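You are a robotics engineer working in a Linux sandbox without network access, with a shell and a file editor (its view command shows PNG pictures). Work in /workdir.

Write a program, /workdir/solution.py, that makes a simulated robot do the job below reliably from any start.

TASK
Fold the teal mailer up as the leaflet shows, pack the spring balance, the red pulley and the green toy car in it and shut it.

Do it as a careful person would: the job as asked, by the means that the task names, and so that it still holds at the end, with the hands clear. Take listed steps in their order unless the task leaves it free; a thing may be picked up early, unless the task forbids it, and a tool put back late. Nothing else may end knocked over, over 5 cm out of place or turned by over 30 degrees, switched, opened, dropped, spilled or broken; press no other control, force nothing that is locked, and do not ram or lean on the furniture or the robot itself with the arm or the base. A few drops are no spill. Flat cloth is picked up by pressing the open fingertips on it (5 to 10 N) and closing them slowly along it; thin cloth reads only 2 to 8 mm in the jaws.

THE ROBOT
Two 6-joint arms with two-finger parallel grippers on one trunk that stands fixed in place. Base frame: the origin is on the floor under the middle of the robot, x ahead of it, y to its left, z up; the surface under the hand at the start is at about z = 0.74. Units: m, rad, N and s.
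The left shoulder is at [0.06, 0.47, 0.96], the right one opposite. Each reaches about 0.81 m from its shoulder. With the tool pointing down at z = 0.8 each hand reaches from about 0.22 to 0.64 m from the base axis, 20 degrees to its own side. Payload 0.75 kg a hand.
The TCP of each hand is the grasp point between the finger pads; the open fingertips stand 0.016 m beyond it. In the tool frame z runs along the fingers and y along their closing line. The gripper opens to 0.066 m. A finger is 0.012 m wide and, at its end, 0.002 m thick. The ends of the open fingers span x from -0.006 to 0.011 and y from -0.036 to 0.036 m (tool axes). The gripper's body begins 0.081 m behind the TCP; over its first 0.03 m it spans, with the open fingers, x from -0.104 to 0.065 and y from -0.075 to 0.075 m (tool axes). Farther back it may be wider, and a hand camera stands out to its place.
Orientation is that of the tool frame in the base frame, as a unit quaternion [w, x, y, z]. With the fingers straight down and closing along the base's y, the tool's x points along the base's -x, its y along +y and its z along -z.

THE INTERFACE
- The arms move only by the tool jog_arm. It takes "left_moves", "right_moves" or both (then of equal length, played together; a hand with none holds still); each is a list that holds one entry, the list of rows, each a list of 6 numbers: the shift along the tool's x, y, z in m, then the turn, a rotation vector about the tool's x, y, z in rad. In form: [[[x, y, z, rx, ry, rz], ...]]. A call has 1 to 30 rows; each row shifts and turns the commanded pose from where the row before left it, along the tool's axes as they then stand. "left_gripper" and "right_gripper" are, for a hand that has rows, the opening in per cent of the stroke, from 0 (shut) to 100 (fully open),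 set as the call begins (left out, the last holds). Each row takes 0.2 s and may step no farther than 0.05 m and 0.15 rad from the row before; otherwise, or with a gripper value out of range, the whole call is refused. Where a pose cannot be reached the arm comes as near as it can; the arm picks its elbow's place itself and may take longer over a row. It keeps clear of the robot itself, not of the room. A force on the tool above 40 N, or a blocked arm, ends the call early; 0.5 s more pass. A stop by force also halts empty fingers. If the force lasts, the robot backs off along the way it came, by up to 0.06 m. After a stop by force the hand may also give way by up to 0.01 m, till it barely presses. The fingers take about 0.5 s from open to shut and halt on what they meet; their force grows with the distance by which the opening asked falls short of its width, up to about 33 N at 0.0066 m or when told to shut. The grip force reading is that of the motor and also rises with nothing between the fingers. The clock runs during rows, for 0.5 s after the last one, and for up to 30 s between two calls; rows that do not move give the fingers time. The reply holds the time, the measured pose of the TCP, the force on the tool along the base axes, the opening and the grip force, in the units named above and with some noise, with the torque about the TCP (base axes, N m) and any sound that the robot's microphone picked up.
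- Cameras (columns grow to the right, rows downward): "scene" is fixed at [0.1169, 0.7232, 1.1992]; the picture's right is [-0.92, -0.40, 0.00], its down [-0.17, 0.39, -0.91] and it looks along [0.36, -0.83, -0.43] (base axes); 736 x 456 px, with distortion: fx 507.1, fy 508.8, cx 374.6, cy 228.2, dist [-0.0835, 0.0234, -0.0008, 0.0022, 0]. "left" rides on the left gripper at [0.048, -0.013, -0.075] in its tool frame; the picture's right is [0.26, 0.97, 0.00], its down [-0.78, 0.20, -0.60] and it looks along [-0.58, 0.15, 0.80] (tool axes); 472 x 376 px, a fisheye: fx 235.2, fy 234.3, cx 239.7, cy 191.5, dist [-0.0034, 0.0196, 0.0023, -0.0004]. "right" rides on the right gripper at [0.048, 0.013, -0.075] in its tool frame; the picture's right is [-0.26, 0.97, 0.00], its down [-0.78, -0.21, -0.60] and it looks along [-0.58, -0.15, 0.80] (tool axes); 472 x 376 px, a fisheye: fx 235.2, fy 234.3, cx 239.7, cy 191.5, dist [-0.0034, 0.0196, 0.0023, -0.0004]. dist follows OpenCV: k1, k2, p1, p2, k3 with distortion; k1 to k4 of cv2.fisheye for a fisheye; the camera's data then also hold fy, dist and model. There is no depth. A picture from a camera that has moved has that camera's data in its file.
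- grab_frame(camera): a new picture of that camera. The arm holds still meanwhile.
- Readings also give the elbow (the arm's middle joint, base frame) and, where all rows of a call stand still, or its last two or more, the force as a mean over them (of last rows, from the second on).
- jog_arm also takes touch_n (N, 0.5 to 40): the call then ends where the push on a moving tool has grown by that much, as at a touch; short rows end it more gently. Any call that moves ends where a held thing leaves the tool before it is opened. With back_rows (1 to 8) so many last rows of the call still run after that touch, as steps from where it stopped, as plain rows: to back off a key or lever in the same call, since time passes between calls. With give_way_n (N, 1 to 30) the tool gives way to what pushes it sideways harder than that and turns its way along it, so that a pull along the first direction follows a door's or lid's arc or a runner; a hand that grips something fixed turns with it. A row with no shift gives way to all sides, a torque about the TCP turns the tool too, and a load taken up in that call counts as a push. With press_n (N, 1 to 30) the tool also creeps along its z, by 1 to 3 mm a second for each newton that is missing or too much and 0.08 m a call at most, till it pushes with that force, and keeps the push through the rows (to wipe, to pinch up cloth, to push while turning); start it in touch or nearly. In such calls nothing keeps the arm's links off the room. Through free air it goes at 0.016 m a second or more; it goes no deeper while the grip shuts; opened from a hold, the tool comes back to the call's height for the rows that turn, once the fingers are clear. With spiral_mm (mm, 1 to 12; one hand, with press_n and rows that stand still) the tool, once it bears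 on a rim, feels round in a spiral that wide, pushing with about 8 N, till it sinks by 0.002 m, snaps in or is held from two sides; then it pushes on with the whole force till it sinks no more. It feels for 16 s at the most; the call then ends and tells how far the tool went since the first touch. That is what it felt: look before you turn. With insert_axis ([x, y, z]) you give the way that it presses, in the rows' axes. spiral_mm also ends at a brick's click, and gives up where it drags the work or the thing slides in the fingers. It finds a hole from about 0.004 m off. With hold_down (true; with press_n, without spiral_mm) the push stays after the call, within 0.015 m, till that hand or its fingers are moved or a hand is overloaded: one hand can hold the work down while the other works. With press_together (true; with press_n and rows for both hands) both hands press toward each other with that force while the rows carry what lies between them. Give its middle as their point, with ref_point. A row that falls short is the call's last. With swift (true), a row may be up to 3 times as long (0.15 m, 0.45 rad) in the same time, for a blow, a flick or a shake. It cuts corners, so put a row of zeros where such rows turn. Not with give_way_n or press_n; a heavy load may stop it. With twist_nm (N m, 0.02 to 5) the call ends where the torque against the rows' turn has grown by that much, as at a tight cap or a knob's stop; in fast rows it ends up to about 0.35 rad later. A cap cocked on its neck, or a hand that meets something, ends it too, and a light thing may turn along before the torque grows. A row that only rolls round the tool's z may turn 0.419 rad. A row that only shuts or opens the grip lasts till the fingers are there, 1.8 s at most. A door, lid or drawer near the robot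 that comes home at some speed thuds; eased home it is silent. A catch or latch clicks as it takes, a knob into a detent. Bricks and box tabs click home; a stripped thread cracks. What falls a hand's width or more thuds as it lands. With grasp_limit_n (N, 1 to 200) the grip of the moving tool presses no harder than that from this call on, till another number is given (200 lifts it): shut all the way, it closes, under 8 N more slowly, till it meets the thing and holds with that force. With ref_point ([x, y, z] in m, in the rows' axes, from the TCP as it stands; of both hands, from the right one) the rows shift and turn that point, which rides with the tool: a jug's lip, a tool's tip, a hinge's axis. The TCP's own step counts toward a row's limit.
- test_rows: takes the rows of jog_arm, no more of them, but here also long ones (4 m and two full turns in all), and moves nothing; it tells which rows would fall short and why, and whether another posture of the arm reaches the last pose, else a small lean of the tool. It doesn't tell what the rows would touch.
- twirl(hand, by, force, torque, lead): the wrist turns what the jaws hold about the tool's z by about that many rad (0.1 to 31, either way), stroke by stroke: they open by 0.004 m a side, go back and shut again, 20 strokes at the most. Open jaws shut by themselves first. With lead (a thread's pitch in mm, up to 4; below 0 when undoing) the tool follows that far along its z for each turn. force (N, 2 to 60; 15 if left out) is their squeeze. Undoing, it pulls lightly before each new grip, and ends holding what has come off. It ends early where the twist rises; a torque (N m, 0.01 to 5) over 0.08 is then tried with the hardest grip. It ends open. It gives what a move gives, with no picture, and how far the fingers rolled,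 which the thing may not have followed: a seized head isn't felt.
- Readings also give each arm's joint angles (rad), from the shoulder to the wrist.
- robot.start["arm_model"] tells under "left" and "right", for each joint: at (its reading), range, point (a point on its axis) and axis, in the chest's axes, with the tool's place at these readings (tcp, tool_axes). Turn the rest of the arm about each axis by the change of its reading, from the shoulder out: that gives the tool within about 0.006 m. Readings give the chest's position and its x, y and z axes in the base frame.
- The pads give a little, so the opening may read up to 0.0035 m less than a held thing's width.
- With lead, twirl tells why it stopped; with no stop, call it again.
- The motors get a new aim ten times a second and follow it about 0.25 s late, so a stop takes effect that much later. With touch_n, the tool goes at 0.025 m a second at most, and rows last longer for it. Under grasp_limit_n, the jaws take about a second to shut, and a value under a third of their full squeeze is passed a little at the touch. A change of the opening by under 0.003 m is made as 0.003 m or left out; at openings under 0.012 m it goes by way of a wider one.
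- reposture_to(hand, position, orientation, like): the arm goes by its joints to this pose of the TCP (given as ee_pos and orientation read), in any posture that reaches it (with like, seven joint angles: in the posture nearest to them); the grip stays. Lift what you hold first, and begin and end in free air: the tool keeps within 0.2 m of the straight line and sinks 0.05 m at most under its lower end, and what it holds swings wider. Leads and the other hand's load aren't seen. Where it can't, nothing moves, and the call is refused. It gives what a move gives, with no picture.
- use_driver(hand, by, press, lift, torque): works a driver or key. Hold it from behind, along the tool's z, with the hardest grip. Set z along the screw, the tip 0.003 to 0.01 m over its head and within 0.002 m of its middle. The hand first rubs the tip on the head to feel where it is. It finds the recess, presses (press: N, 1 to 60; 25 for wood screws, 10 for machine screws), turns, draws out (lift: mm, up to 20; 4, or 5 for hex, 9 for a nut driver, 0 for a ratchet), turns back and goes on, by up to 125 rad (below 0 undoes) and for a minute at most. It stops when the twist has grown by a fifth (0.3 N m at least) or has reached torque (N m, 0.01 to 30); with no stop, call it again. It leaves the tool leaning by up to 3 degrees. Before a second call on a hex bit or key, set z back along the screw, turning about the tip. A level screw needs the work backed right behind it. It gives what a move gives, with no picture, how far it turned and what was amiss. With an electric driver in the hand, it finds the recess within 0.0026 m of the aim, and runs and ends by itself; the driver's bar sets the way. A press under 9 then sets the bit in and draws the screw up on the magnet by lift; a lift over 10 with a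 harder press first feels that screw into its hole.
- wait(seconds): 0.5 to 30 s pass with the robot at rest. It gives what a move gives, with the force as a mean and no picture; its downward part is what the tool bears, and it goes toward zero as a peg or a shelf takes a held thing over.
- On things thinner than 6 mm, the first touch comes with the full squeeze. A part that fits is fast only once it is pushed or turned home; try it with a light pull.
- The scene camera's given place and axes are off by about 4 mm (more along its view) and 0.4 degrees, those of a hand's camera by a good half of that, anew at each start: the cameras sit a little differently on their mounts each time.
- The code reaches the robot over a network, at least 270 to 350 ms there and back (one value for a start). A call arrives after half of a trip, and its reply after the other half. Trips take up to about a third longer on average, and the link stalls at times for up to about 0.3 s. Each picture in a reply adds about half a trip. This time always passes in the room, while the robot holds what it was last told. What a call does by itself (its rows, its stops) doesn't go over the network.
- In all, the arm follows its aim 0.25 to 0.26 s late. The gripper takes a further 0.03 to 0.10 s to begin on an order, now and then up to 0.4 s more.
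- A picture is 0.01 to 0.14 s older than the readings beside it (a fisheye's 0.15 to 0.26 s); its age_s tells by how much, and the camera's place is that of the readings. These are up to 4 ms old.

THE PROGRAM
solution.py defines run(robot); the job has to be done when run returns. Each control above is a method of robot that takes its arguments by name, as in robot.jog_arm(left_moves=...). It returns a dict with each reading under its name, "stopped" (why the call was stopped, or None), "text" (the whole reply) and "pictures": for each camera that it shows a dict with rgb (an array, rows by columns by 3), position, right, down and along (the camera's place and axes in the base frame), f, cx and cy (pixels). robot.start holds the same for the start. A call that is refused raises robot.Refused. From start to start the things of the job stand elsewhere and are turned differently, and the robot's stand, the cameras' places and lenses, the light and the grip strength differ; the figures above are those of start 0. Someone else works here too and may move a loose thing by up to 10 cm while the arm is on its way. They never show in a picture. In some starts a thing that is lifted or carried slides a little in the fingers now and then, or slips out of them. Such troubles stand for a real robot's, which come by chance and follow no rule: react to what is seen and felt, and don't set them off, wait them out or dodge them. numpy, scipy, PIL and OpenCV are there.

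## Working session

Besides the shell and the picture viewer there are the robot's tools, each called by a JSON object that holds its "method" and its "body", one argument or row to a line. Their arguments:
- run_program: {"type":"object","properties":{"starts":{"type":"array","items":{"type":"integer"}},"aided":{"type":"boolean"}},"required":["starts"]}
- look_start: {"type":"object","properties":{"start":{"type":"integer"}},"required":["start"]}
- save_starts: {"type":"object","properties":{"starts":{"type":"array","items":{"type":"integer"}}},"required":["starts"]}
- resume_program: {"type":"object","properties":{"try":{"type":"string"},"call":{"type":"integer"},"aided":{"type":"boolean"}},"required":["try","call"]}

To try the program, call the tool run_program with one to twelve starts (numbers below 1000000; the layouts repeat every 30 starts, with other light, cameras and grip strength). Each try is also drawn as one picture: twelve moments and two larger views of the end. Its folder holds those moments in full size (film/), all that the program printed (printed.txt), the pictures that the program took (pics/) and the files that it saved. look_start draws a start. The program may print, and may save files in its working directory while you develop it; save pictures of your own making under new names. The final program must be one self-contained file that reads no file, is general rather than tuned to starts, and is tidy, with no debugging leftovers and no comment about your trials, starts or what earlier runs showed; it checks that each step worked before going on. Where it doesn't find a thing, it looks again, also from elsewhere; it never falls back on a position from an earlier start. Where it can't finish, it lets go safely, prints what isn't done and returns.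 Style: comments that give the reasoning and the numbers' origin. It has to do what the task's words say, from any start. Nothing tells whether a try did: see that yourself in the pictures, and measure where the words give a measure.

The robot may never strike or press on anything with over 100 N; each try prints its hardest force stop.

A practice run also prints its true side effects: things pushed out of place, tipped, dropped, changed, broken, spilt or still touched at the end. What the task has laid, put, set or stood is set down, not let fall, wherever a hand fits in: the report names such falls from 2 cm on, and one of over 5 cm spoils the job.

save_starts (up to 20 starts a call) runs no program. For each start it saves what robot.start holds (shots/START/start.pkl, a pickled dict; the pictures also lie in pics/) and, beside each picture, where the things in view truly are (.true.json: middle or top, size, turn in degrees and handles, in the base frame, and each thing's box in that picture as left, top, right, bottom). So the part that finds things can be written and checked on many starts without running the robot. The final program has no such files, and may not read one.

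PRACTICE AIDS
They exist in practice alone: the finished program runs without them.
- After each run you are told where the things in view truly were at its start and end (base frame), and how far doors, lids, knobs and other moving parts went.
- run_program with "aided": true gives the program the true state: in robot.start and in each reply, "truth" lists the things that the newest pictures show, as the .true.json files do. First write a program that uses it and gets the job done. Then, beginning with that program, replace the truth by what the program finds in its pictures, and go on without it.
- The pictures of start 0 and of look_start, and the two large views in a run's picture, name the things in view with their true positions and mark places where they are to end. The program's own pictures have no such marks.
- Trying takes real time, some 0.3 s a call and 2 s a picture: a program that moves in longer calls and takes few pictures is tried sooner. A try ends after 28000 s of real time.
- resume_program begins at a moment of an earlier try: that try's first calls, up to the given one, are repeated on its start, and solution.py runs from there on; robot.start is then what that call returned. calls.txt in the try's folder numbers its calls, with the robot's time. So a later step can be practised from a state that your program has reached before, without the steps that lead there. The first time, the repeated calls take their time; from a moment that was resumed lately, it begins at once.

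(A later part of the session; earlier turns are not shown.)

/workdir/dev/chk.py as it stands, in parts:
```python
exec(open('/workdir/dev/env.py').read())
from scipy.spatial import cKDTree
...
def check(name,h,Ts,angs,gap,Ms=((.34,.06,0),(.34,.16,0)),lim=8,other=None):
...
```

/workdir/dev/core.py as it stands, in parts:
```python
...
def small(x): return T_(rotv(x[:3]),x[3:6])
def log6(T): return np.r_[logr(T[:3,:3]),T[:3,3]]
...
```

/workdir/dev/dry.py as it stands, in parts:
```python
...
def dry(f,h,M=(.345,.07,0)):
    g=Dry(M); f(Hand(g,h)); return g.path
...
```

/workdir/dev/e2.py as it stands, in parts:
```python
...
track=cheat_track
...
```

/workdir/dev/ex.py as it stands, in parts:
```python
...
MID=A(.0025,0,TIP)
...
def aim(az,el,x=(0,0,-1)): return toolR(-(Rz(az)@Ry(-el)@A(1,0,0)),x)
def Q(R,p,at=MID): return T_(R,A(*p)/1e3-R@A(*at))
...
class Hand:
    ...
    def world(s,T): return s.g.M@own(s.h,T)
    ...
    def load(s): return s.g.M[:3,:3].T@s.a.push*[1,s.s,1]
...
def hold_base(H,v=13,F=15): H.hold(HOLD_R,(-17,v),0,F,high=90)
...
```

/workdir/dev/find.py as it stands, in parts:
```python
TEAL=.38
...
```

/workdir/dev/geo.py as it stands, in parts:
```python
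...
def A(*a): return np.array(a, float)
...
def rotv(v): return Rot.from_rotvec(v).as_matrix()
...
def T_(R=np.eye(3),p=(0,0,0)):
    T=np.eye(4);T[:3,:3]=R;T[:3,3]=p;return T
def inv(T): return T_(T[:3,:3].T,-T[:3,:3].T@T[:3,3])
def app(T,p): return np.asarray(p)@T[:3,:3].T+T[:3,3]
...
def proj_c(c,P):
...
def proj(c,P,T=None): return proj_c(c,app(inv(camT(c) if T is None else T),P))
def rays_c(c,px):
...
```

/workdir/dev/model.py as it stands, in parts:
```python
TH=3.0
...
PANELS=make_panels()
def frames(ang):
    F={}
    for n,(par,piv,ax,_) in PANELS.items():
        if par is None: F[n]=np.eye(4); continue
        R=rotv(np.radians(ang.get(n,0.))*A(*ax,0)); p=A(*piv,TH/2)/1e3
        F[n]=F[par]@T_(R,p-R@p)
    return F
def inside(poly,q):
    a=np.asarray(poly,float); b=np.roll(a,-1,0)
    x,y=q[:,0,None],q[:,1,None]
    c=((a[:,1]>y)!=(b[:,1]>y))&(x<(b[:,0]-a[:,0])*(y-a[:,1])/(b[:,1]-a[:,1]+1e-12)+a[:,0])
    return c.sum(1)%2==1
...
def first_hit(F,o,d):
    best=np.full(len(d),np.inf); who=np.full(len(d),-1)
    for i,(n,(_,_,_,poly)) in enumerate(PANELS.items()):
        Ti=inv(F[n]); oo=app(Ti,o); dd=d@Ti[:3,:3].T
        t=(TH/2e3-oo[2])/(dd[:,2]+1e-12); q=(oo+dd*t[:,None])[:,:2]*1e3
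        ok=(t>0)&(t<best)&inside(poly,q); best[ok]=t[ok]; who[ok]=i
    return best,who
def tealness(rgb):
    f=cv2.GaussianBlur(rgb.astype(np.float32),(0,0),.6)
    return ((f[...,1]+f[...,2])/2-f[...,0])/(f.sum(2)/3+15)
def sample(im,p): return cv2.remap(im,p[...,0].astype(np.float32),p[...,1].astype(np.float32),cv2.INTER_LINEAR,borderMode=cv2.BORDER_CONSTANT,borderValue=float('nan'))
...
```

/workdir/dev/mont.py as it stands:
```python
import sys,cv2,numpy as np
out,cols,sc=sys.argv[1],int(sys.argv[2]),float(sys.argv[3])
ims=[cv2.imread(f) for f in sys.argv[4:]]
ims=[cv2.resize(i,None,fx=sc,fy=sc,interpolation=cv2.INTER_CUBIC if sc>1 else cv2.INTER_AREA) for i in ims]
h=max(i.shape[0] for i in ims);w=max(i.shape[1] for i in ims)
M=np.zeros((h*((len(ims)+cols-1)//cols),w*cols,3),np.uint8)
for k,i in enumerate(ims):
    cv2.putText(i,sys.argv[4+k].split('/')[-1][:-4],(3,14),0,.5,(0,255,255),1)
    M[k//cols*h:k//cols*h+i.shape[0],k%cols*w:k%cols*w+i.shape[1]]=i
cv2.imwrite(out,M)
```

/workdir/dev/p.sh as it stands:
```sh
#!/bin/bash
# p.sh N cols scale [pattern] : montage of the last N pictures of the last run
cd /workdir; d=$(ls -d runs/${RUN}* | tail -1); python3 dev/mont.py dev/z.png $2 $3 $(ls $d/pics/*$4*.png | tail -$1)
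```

View /workdir/runs/057_start13/film.png

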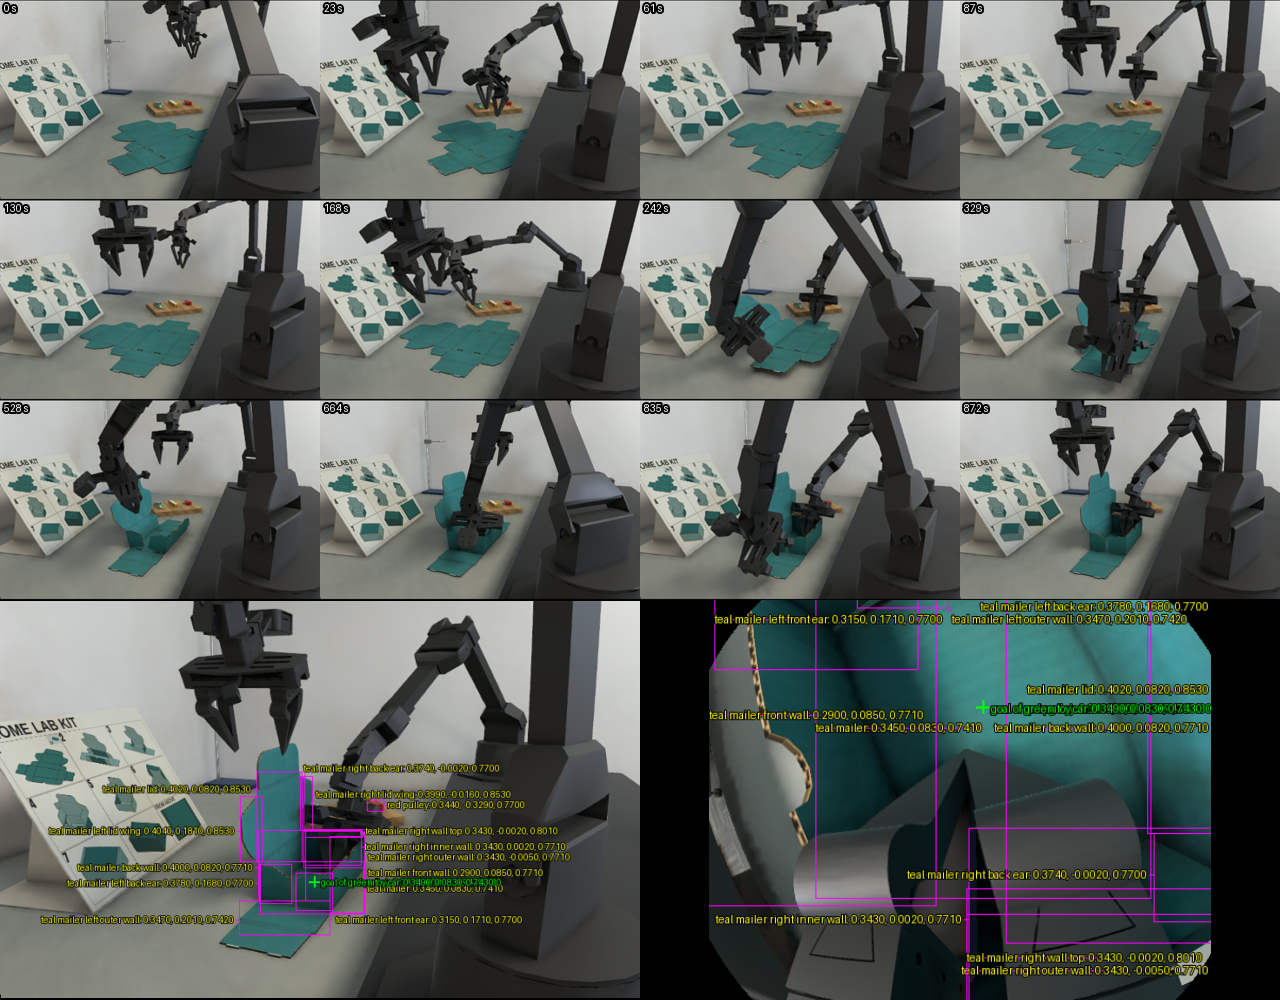

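```bash
cd /workdir
cat > dev/t1.py <<'E'
exec(open('/workdir/dev/dry.py').read())
LOOK=Q(aim(90,68,(0,0,-1)),(15,140,230))
ang=dict(front=88,back=88,fearL=88,bearL=88,fearR=90,bearR=90,outerR=90,topR=90,innerR=90)
def f(H):
    H.a.goal=H.world(LOOK); hold_base(H)
p=dry(f,'right',(.345,.076,0))
for i in range(0,len(p),4):
    check('%d %s'%(i,app(p[i][1],MID)*1e3),'right',[x[1] for x in p[i:i+4]],ang,0,Ms=((.345,.076,0),),lim=12)
L=load('057')
for r in L:
    if 'arms' in r and 355<=r['n']<=363:
        a=r['arms']['right']; print(r['n'],r['tag'],app(inv(r['M'])@a['true'],MID)*1e3,app(inv(r['M'])@a['goal'],MID)*1e3,a['force'],[ (t['centre'],t['yaw']) for t in r['truth'] or [] if t['name']=='teal mailer'])
E
python3 dev/t1.py | grep -v elbow; dev/p.sh 6 3 1
```

```text
0 [  12.841 -143.428  222.946]: 
4 [   4.298 -159.708  195.667]: 
8 [  -3.898 -180.654  169.415]: 
12 [  -7.979 -192.237  148.309]: 
16 [  -1.716 -160.167  140.761]: 
20 [   1.404 -126.827  132.015]: 
24 [  1.102 -92.714 122.155]: rail/tuck 10@3
28 [ -2.856 -58.345 111.274]: rail/tuck 0@1
32 [-10.649 -24.245  99.469]: rail/tuck 1@0 rail/lid 6@3 rail/wingR 9@3
36 [-16.023  -7.456  67.25 ]: rail/lid 3@3 rail/tuck 5@0 rail/wingR 7@3 fing-/front 8@3
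40 [-16.023  -7.456  15.25 ]: tip+/base 0@1 fing+/topR 10@1 fing+/innerR 8@1 tip-/base 0@1 fing-/front 2@1 rail/lid 2@1 rail/wingR 6@1 tip+/table 3@1 fing+/table 12@1 fing+/base 9@1 tip-/table 3@1 fing-/table 12@1 fing-/base 9@1 rail/topR 12@1 wrist/topR 12@1
357 _ [-17.15   -6.05   96.026] [-16.023  -7.456  93.25 ] [-3.8 -4.7  1.1] [([0.345, 0.085, 0.741], -91.0)]
358 _ [-15.407  -6.227  16.262] [-16.023  -7.456  15.25 ] [-3.1 -5.3  1.9] [([0.345, 0.085, 0.741], -91.0)]
359 _settle [-14.31   -7.252  15.509] [-16.023  -7.456  15.25 ] [ 3.6  4.5 -3.3] [([0.345, 0.085, 0.741], -91.0)]
360 _settle [-17.17   -7.542  15.665] [-16.023  -7.456  15.25 ] [ 3.   7.4 -3.2] [([0.345, 0.085, 0.741], -91.0)]
361 _ [-15.195  -4.783   8.396] [-16.023  -7.456   6.25 ] [-3.1 -3.4  2.1] [([0.345, 0.085, 0.741], -91.0)]
362 hold [-16.353  -8.879   4.276] [-16.023  -7.456   6.25 ] [-0.8  1.2 17.5] [([0.345, 0.084, 0.741], -91.0)]
363 _ [-16.226  -8.793   4.166] [-16.023  -7.456   6.25 ] [ 0.3  0.1 21.6] [([0.345, 0.084, 0.741], -91.0)]
```

View /workdir/dev/z.png

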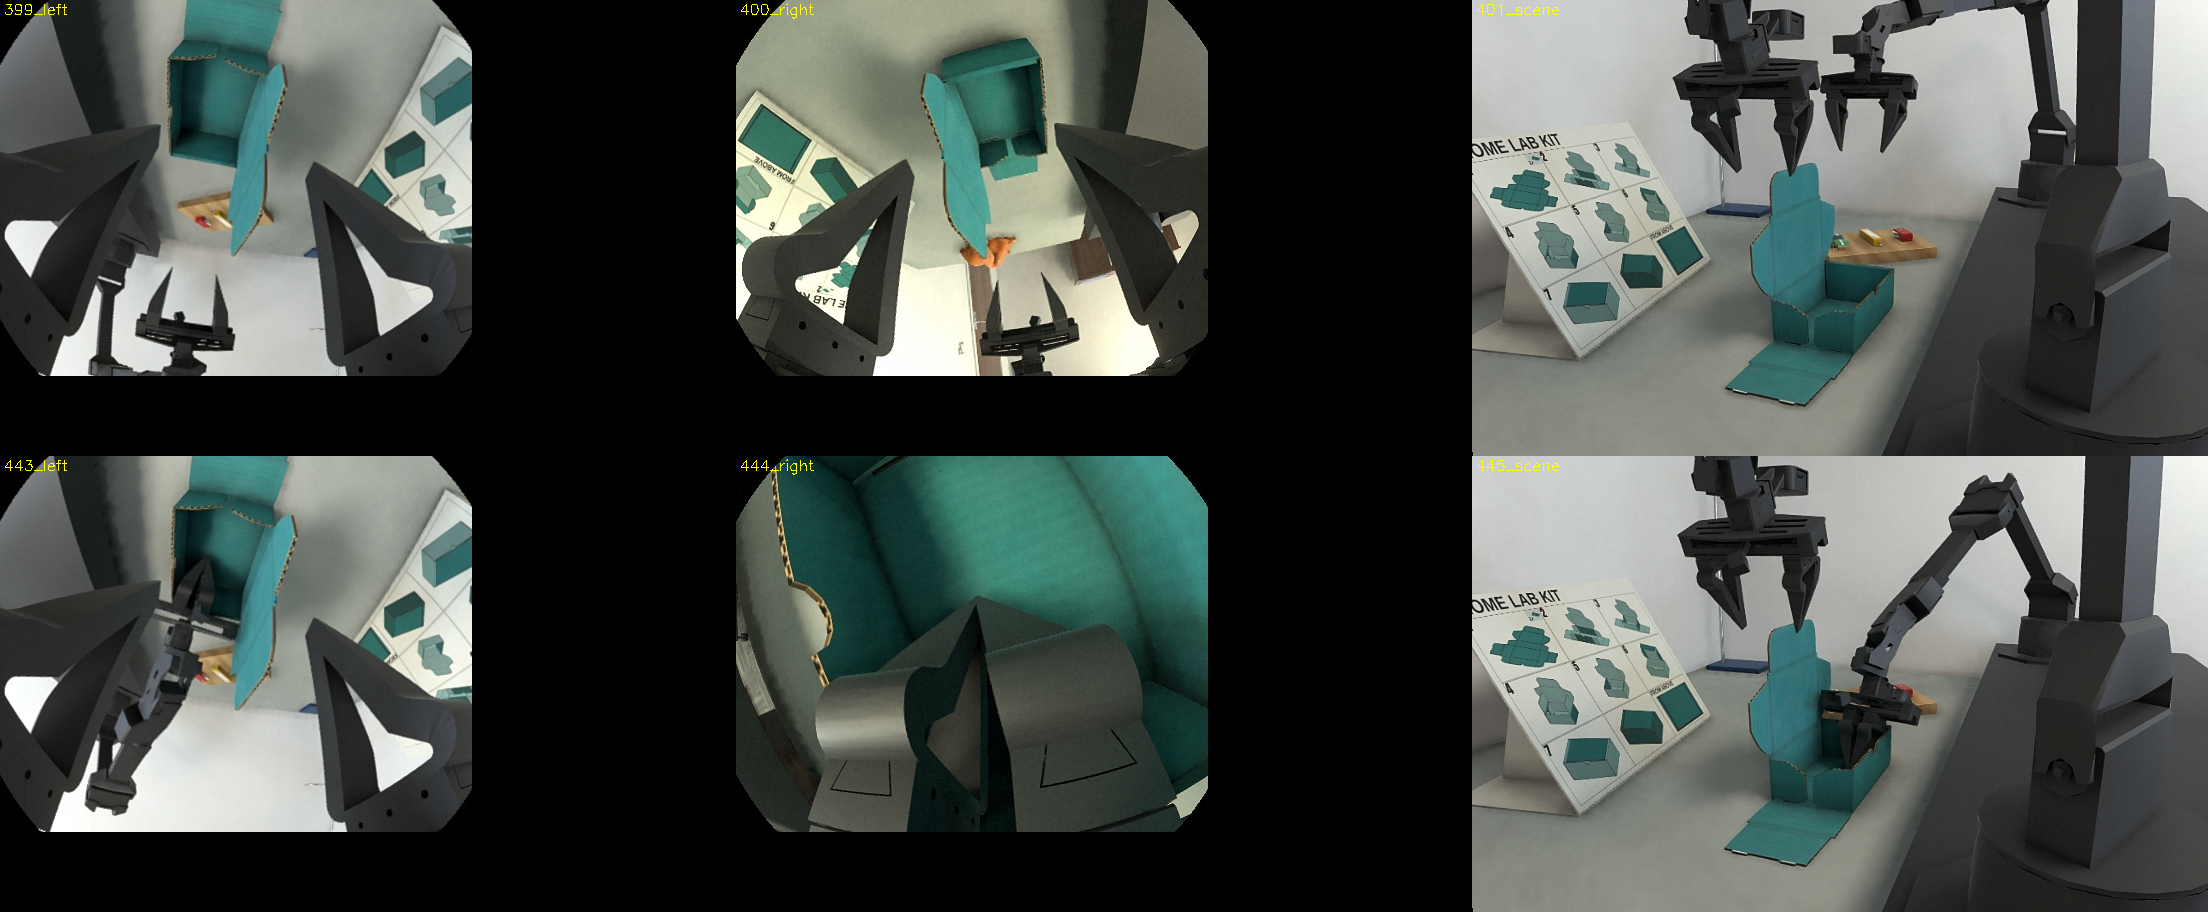

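```bash
cd /workdir; cat > dev/track.py <<'E'
NAMES=list(PANELS)
def lineage(n): return [] if n=='base' else lineage(PANELS[n][0])+[n]
MOVES=np.array([[m in lineage(n) for m in NAMES] for n in NAMES])
def make_border(step=3.):
    """points round every panel: panel number, place, outward normal, and whether the card is cut there (else folded)"""
    rows=[]
    for i,(n,(_,_,_,poly)) in enumerate(PANELS.items()):
        for a,b in zip(np.array(poly,float),np.roll(np.array(poly,float),-1,0)):
            l=np.linalg.norm(b-a); k=max(1,int(l/step)); q=a+(b-a)*((np.arange(k)+.5)/k)[:,None]; e=A(b[1]-a[1],a[0]-b[0])/l
            if inside(poly,((a+b)/2+e*.2)[None])[0]: e=-e
            cut=~np.any([inside(PANELS[m][3],q+e*.3) for m in PANELS if m!=n],0)
            rows+=[(i,*p/1e3,TH/2e3,*e,0,c) for p,c in zip(q,cut)]
    r=np.array(rows); return r[:,0].astype(int),r[:,1:4],r[:,4:7],r[:,7]>0
B_PANEL,B_POINT,B_OUT,B_CUT=make_border()
def border(F):
    T=np.array([F[n] for n in NAMES])[B_PANEL]; R=T[:,:3,:3]
    return np.einsum('nij,nj->ni',R,B_POINT)+T[:,:3,3],np.einsum('nij,nj->ni',R,B_OUT),R[:,:,2]
def rows_unit(v): return v/(np.linalg.norm(v,axis=1,keepdims=True)+1e-12)
def dots(a,b): return (a*b).sum(1)
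class View:
    def __init__(s,c,C):
        s.c=c; s.C=C; s.teal=tealness(c['rgb']); s.bright=cv2.GaussianBlur(c['rgb'].astype(np.float32).mean(2),(0,0),.6)
        s.dark=(s.bright<.42*np.percentile(s.bright[s.teal<.2],70))&(abs(s.teal)<.25)
        s.vote=np.where(s.teal>TEAL,1,np.where(s.dark,0,-1)).astype(np.float32)[::2,::2].copy()
    def cover(s,M,P):
        """mm^2 of teal less other things under the card's silhouette"""
        C=inv(M)@s.C; Pc=app(inv(C),P); p=np.round(proj_c(s.c,Pc)*8).astype(np.int32); m=np.zeros(s.vote.shape,np.uint8)
        for i in range(len(NAMES)): cv2.fillPoly(m,[p[B_PANEL[::3]==i]],1,shift=4)
        return s.vote[m>0].sum()*(2e3*max(np.linalg.norm(C[:3,3]),.2)/s.c['f'])**2
    def edges(s,M,F):
        """model points where teal must end: against the background (step) or at a brown cut edge before more teal (band)"""
        c=s.c; C=inv(M)@s.C; o=C[:3,3]; P,E,N=border(F); ray=rows_unit(P-o); N=N*-np.sign(dots(N,ray))[:,None]
        w=rows_unit(np.cross(np.cross(E,N),ray)); w*=np.sign(dots(w,E))[:,None]
        face=P+np.where(B_CUT[:,None],N,w)*TH/2e3; p=proj(c,face,C); H,W=s.teal.shape
        k=(p[:,0]>3)&(p[:,0]<W-4)&(p[:,1]>3)&(p[:,1]<H-4)&(app(inv(C),P)[:,2]>.02)
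        P,face,p,w,ray,cut,who,N=P[k],face[k],p[k],w[k],ray[k],B_CUT[k],B_PANEL[k],N[k]
        t=proj(c,face+np.cross(w,ray)*1e-3,C)-p; t=proj(c,face+np.cross(E[k],N)*1e-3,C)-p; n=rows_unit(np.c_[t[:,1],-t[:,0]]); n*=np.sign(dots(proj(c,face+w*1e-3,C)-p,n))[:,None]
        width=np.where(cut,dots(proj(c,P-N*TH/2e3,C)-p,n),0); hit=lambda q:first_hit(F,o,rays_c(c,q)@C[:3,:3].T)
        near,owner=hit(p-n*2.5); far,beyond=hit(p+n*(np.maximum(width,0)+3)[:,None]); r=np.linalg.norm(P-o,axis=1)
        step=(beyond<0)&(owner==who); band=(beyond>=0)&(owner==who)&(width>1.1)&(far>r-.004); k=step|band
        return who[k],np.where(band[:,None],P,face)[k],(p+n*(band*width/2)[:,None])[k],n[k],(band*width)[k]
    def search(s,p,n,width,reach):
        """offset of the best edge along each normal, its strength, and whether the robot hides the place"""
        d=np.arange(-reach,reach+.1,.5); half=(width/2+1.5)[:,None]; at=lambda im,x:sample(im,p[:,None]+n[:,None]*x[...,None])
        mid,inner,outer=at(s.teal,d+0*half),at(s.teal,d-half),at(s.teal,d+half); dark=at(s.dark.astype(np.float32),d+half+1)>.5
        g=np.nan_to_num(np.where(width[:,None]>0,np.minimum(inner,outer)-mid,np.where(outer<TEAL,1,.3)*(inner-outer)))*~dark
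        k=np.clip(np.argmax(g*(1-.4*(d/reach)**2),1),1,len(d)-2); i=np.arange(len(k)); a,b,c=g[i,k-1],g[i,k],g[i,k+1]
        return d[k]+.25*np.clip((a-c)/(a-2*b+c-1e-9),-1,1),b,dark[:,len(d)//2]
    def support(s,M,F,reach=2):
        who,P,p,n,width=s.edges(M,F)
        if not len(p): return who,np.zeros(0)
        _,g,dark=s.search(p,n,width,reach); return who[~dark],np.clip(g[~dark]/.2,0,1)
def cover(views,M,ang):
    P=border(frames(ang))[0][::3]; return sum(v.cover(M,P) for v in views)
def merit(views,M,ang):
    F=frames(ang); return cover(views,M,ang)/30+sum((v.support(M,F)[1]-.4).sum() for v in views)
def shifted(M,x): return M@T_(rotv([0,0,x[2]]),(x[0],x[1],0))
def slide(views,M,ang,step):
    """pattern search on the silhouette"""
    best=cover(views,M,ang)
    while step>.002:
        s,m=max(((cover(views,m,ang),m) for d in np.r_[np.eye(3),-np.eye(3)]*(step,step,step/.12) for m in[shifted(M,d)]),key=lambda t:t[0])
        if s>best: best,M=s,m
        else: step/=2
    return M
def refine(views,M,ang,loose,reaches=(7,4,3,2,2)):
    """Gauss-Newton on the edges: place, turn, every crease, and a little play in each camera's pose"""
    k=len(NAMES); sigma=np.r_[.01,.01,.06,np.radians([20 if n in loose else 3 for n in NAMES]),np.tile([.002]*3+[.0006]*3,len(views))]
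    x=np.zeros(len(sigma)); C0=[v.C for v in views]
    state=lambda:(shifted(M,x[:3]),{n:ang.get(n,0)+np.degrees(a) for n,a in zip(NAMES,x[3:]) if n!='base'})
    for reach in reaches:
        Mx,ax=state(); F=frames(ax); Js=[]; rs=[]
        for i,v in enumerate(views):
            at=3+k+6*i; v.C=C0[i]@small(x[at:at+6]); who,P,p,n,width=v.edges(Mx,F)
            if not len(p): continue
            o,g,_=v.search(p,n,width,reach); ok=g>.08; who,P,n,o=who[ok],P[ok],n[ok],o[ok]; C=inv(Mx)@v.C
            p=proj(v.c,P,C); G=np.stack([dots(proj(v.c,P+d,C)-p,n)/1e-4 for d in np.eye(3)*1e-4],1); J=np.zeros((len(P),len(x)))
            turn=lambda axis,pivot:dots(G,np.cross(axis,P-pivot))
            J[:,:2]=G[:,:2]; J[:,2]=turn((0,0,1),0)
            for j,name in enumerate(NAMES[1:],1):
                _,piv,axis,_=PANELS[name]; J[:,3+j]=MOVES[who,j]*turn(F[name][:3,:3]@A(*axis,0),app(F[name],A(*piv,TH/2)/1e3))
            J[:,at:at+6]=-np.c_[np.stack([turn(a,C[:3,3]) for a in C[:3,:3].T],1),G@C[:3,:3]]; Js.append(J); rs.append(o)
        if not Js: break
        J,r=np.vstack(Js),np.concatenate(rs); d=np.zeros(len(x))
        for scale in(1,.5,.3,.3):
            w=1/(1+((r-J@d)/(scale*reach))**2)**2/1.5**2; info=(J.T*w)@J+np.diag(sigma**-2); d=np.linalg.solve(info,(J.T*w)@r-x/sigma**2)
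        x+=d
    for v,C in zip(views,C0): v.C=C
    return state()
def fit_box(views,M,before,expect):
    """the mailer's pose and crease angles; a step may have done all, part or none of what was expected of it"""
    mix=lambda ang,keys,t:dict(ang,**{n:before.get(n,0)+t*(expect[n]-before.get(n,0)) for n in keys}); ang=dict(before,**expect)
    moved=[n for n in expect if abs(expect[n]-before.get(n,0))>12]; groups={}
    for n in moved: groups.setdefault(n[-1] if n[:-1] in('outer','top','inner') else n,[]).append(n)
    M,ang=max(((slide(views,M,a,.008),a) for a in([ang,mix(ang,moved,0)] if moved else[ang])),key=lambda s:cover(views,*s))
    if moved:
        M=refine(views,M,ang,moved,(7,4))[0]
        for keys in groups.values():
            span=max(abs(expect[n]-before.get(n,0)) for n in keys); ts=np.arange(0,1+25/span,7/span)
            ang=max((mix(ang,keys,t) for t in ts),key=lambda a:merit(views,M,a))
    M,ang=refine(views,M,ang,list(expect)); F=frames(ang); found=np.concatenate([v.support(M,F)[1] for v in views])
    return M,ang,(found>.5).sum(),len(found)
E
cat > dev/tt.py <<'E'
exec(open('/workdir/dev/env.py').read())
exec(open('/workdir/dev/track.py').read())
def obs_of(run):
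    L=load(run); out=[]; ang={}
    for i,r in enumerate(L):
        if 'obs' in r:
            pics=L[i-r['obs']:i]; out.append((r,pics))
    return out
def show(views,M,ang,sc=2):
    ims=[]
    for v in views:
        im=cv2.resize(v.c['rgb'][...,::-1].copy(),None,fx=sc,fy=sc,interpolation=cv2.INTER_CUBIC); who,P,p,n,w=v.edges(M,frames(ang))
        if len(p):
          o,g,dark=v.search(p,n,w,2)
          for q,ww,gg,dd in zip(p,w,g,dark): cv2.circle(im,tuple(int(x) for x in((q+.5)*sc-.5)*16),16,(255,0,0) if dd else (0,0,255) if gg<.1 else(0,255,255) if ww else(0,255,0),-1,cv2.LINE_AA,4)
        c=np.clip(p.mean(0)*sc,300,np.array(im.shape[1::-1])-300).astype(int) if len(p) else(300,300); ims.append(im[c[1]-300:c[1]+300,c[0]-300:c[0]+300])
    while len(ims)<3: ims.append(ims[0]*0)
    return np.hstack(ims)
if __name__=='__main__':
  ims=[]
  for run in sys.argv[1].split(','):
    O=obs_of(run); before=None
    for r,pics in O:
        if before is None: before={} if r['tag']=='held' else dict(r['ang0'],outerR=0,topR=0,innerR=0)
        views=[View(p['pic'],p['T']) for p in pics if p['pic']['name']=='scene' or p['pic']['gap']>.05]
        expect={k:v for k,v in r['ang0'].items() if v==int(v) and isinstance(v,int)}; expect={k:v for k,v in expect.items() if abs(v-before.get(k,0))>2}
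        t=time.time(); M,ang,good,n=fit_box(views,r['M0'],before,expect); d=log6(inv(r['Mt'])@M)
        print('%-10s %-8s %d %.1fs %d/%d dM %5.1f %5.1f %5.1f'%(run,r['tag'],len(views),time.time()-t,good,n,d[3]*1e3,d[4]*1e3,np.degrees(d[2])),' '.join('%s %.0f/%.0f'%(k,ang[k],v) for k,v in r['angt'].items() if k in ang and(abs(ang[k]-v)>2.5 or k in expect)))
        before=ang
        if len(sys.argv)>2 and r['tag'] in sys.argv[2].split(','): ims.append(show(views,M,ang))
  if ims: cv2.imwrite('/workdir/dev/z.png',np.vstack(ims))
E
python3 dev/tt.py 056_start13,057 earsL,raisedR,sideR; python3 dev/tt.py 056_start18
```

```text
056_start13 held     2 0.1s 886/903 dM  -0.3   0.1   0.2 
056_start13 back     2 0.6s 772/793 dM  -0.4  -0.2  -0.2 back 82/82
056_start13 front    3 0.8s 1320/1329 dM   0.1  -0.3   0.3 
056_start13 earsL    3 1.2s 1327/1347 dM   0.0  -0.2   0.3 tuck 4/-0 bearL 91/88 fearL 87/85
056_start13 earsR    2 0.8s 699/730 dM   0.6   0.2  -0.3 front 78/77 bearL 91/88 fearR 88/86 bearR 91/89 lid -2/0
056_start13 upright  2 0.1s 688/711 dM   0.7  -0.1  -0.2 bearL 92/88
057        raisedR  2 0.4s 781/787 dM   0.1   0.1  -0.0 outerR 41/42 topR 45/41
057        sideR    3 0.7s 1146/1157 dM  -0.2  -1.0  -0.0 topR 71/90 outerR 90/90 innerR 95/89 fearR 90/89
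057        raisedL  2 0.4s 638/650 dM   0.5  -1.3  -0.0 innerR 95/89 topR 71/90 outerL -1/0
056_start18 held     2 0.1s 883/885 dM   0.3   0.7   0.2 
056_start18 back     2 0.6s 734/737 dM  -0.5   1.1   0.0 back 82/82
056_start18 front    3 0.8s 1203/1219 dM   0.0  -0.0   0.1 
056_start18 earsL    3 1.2s 1199/1228 dM  -0.2  -0.5   0.3 tuck 4/-0 bearL 85/84 fearL 90/89
056_start18 earsR    2 0.8s 649/674 dM   0.1   0.8  -0.1 front 80/79 fearR 84/84 bearR 89/88
056_start18 upright  2 0.1s 682/710 dM   0.2   1.3  -0.2 
```

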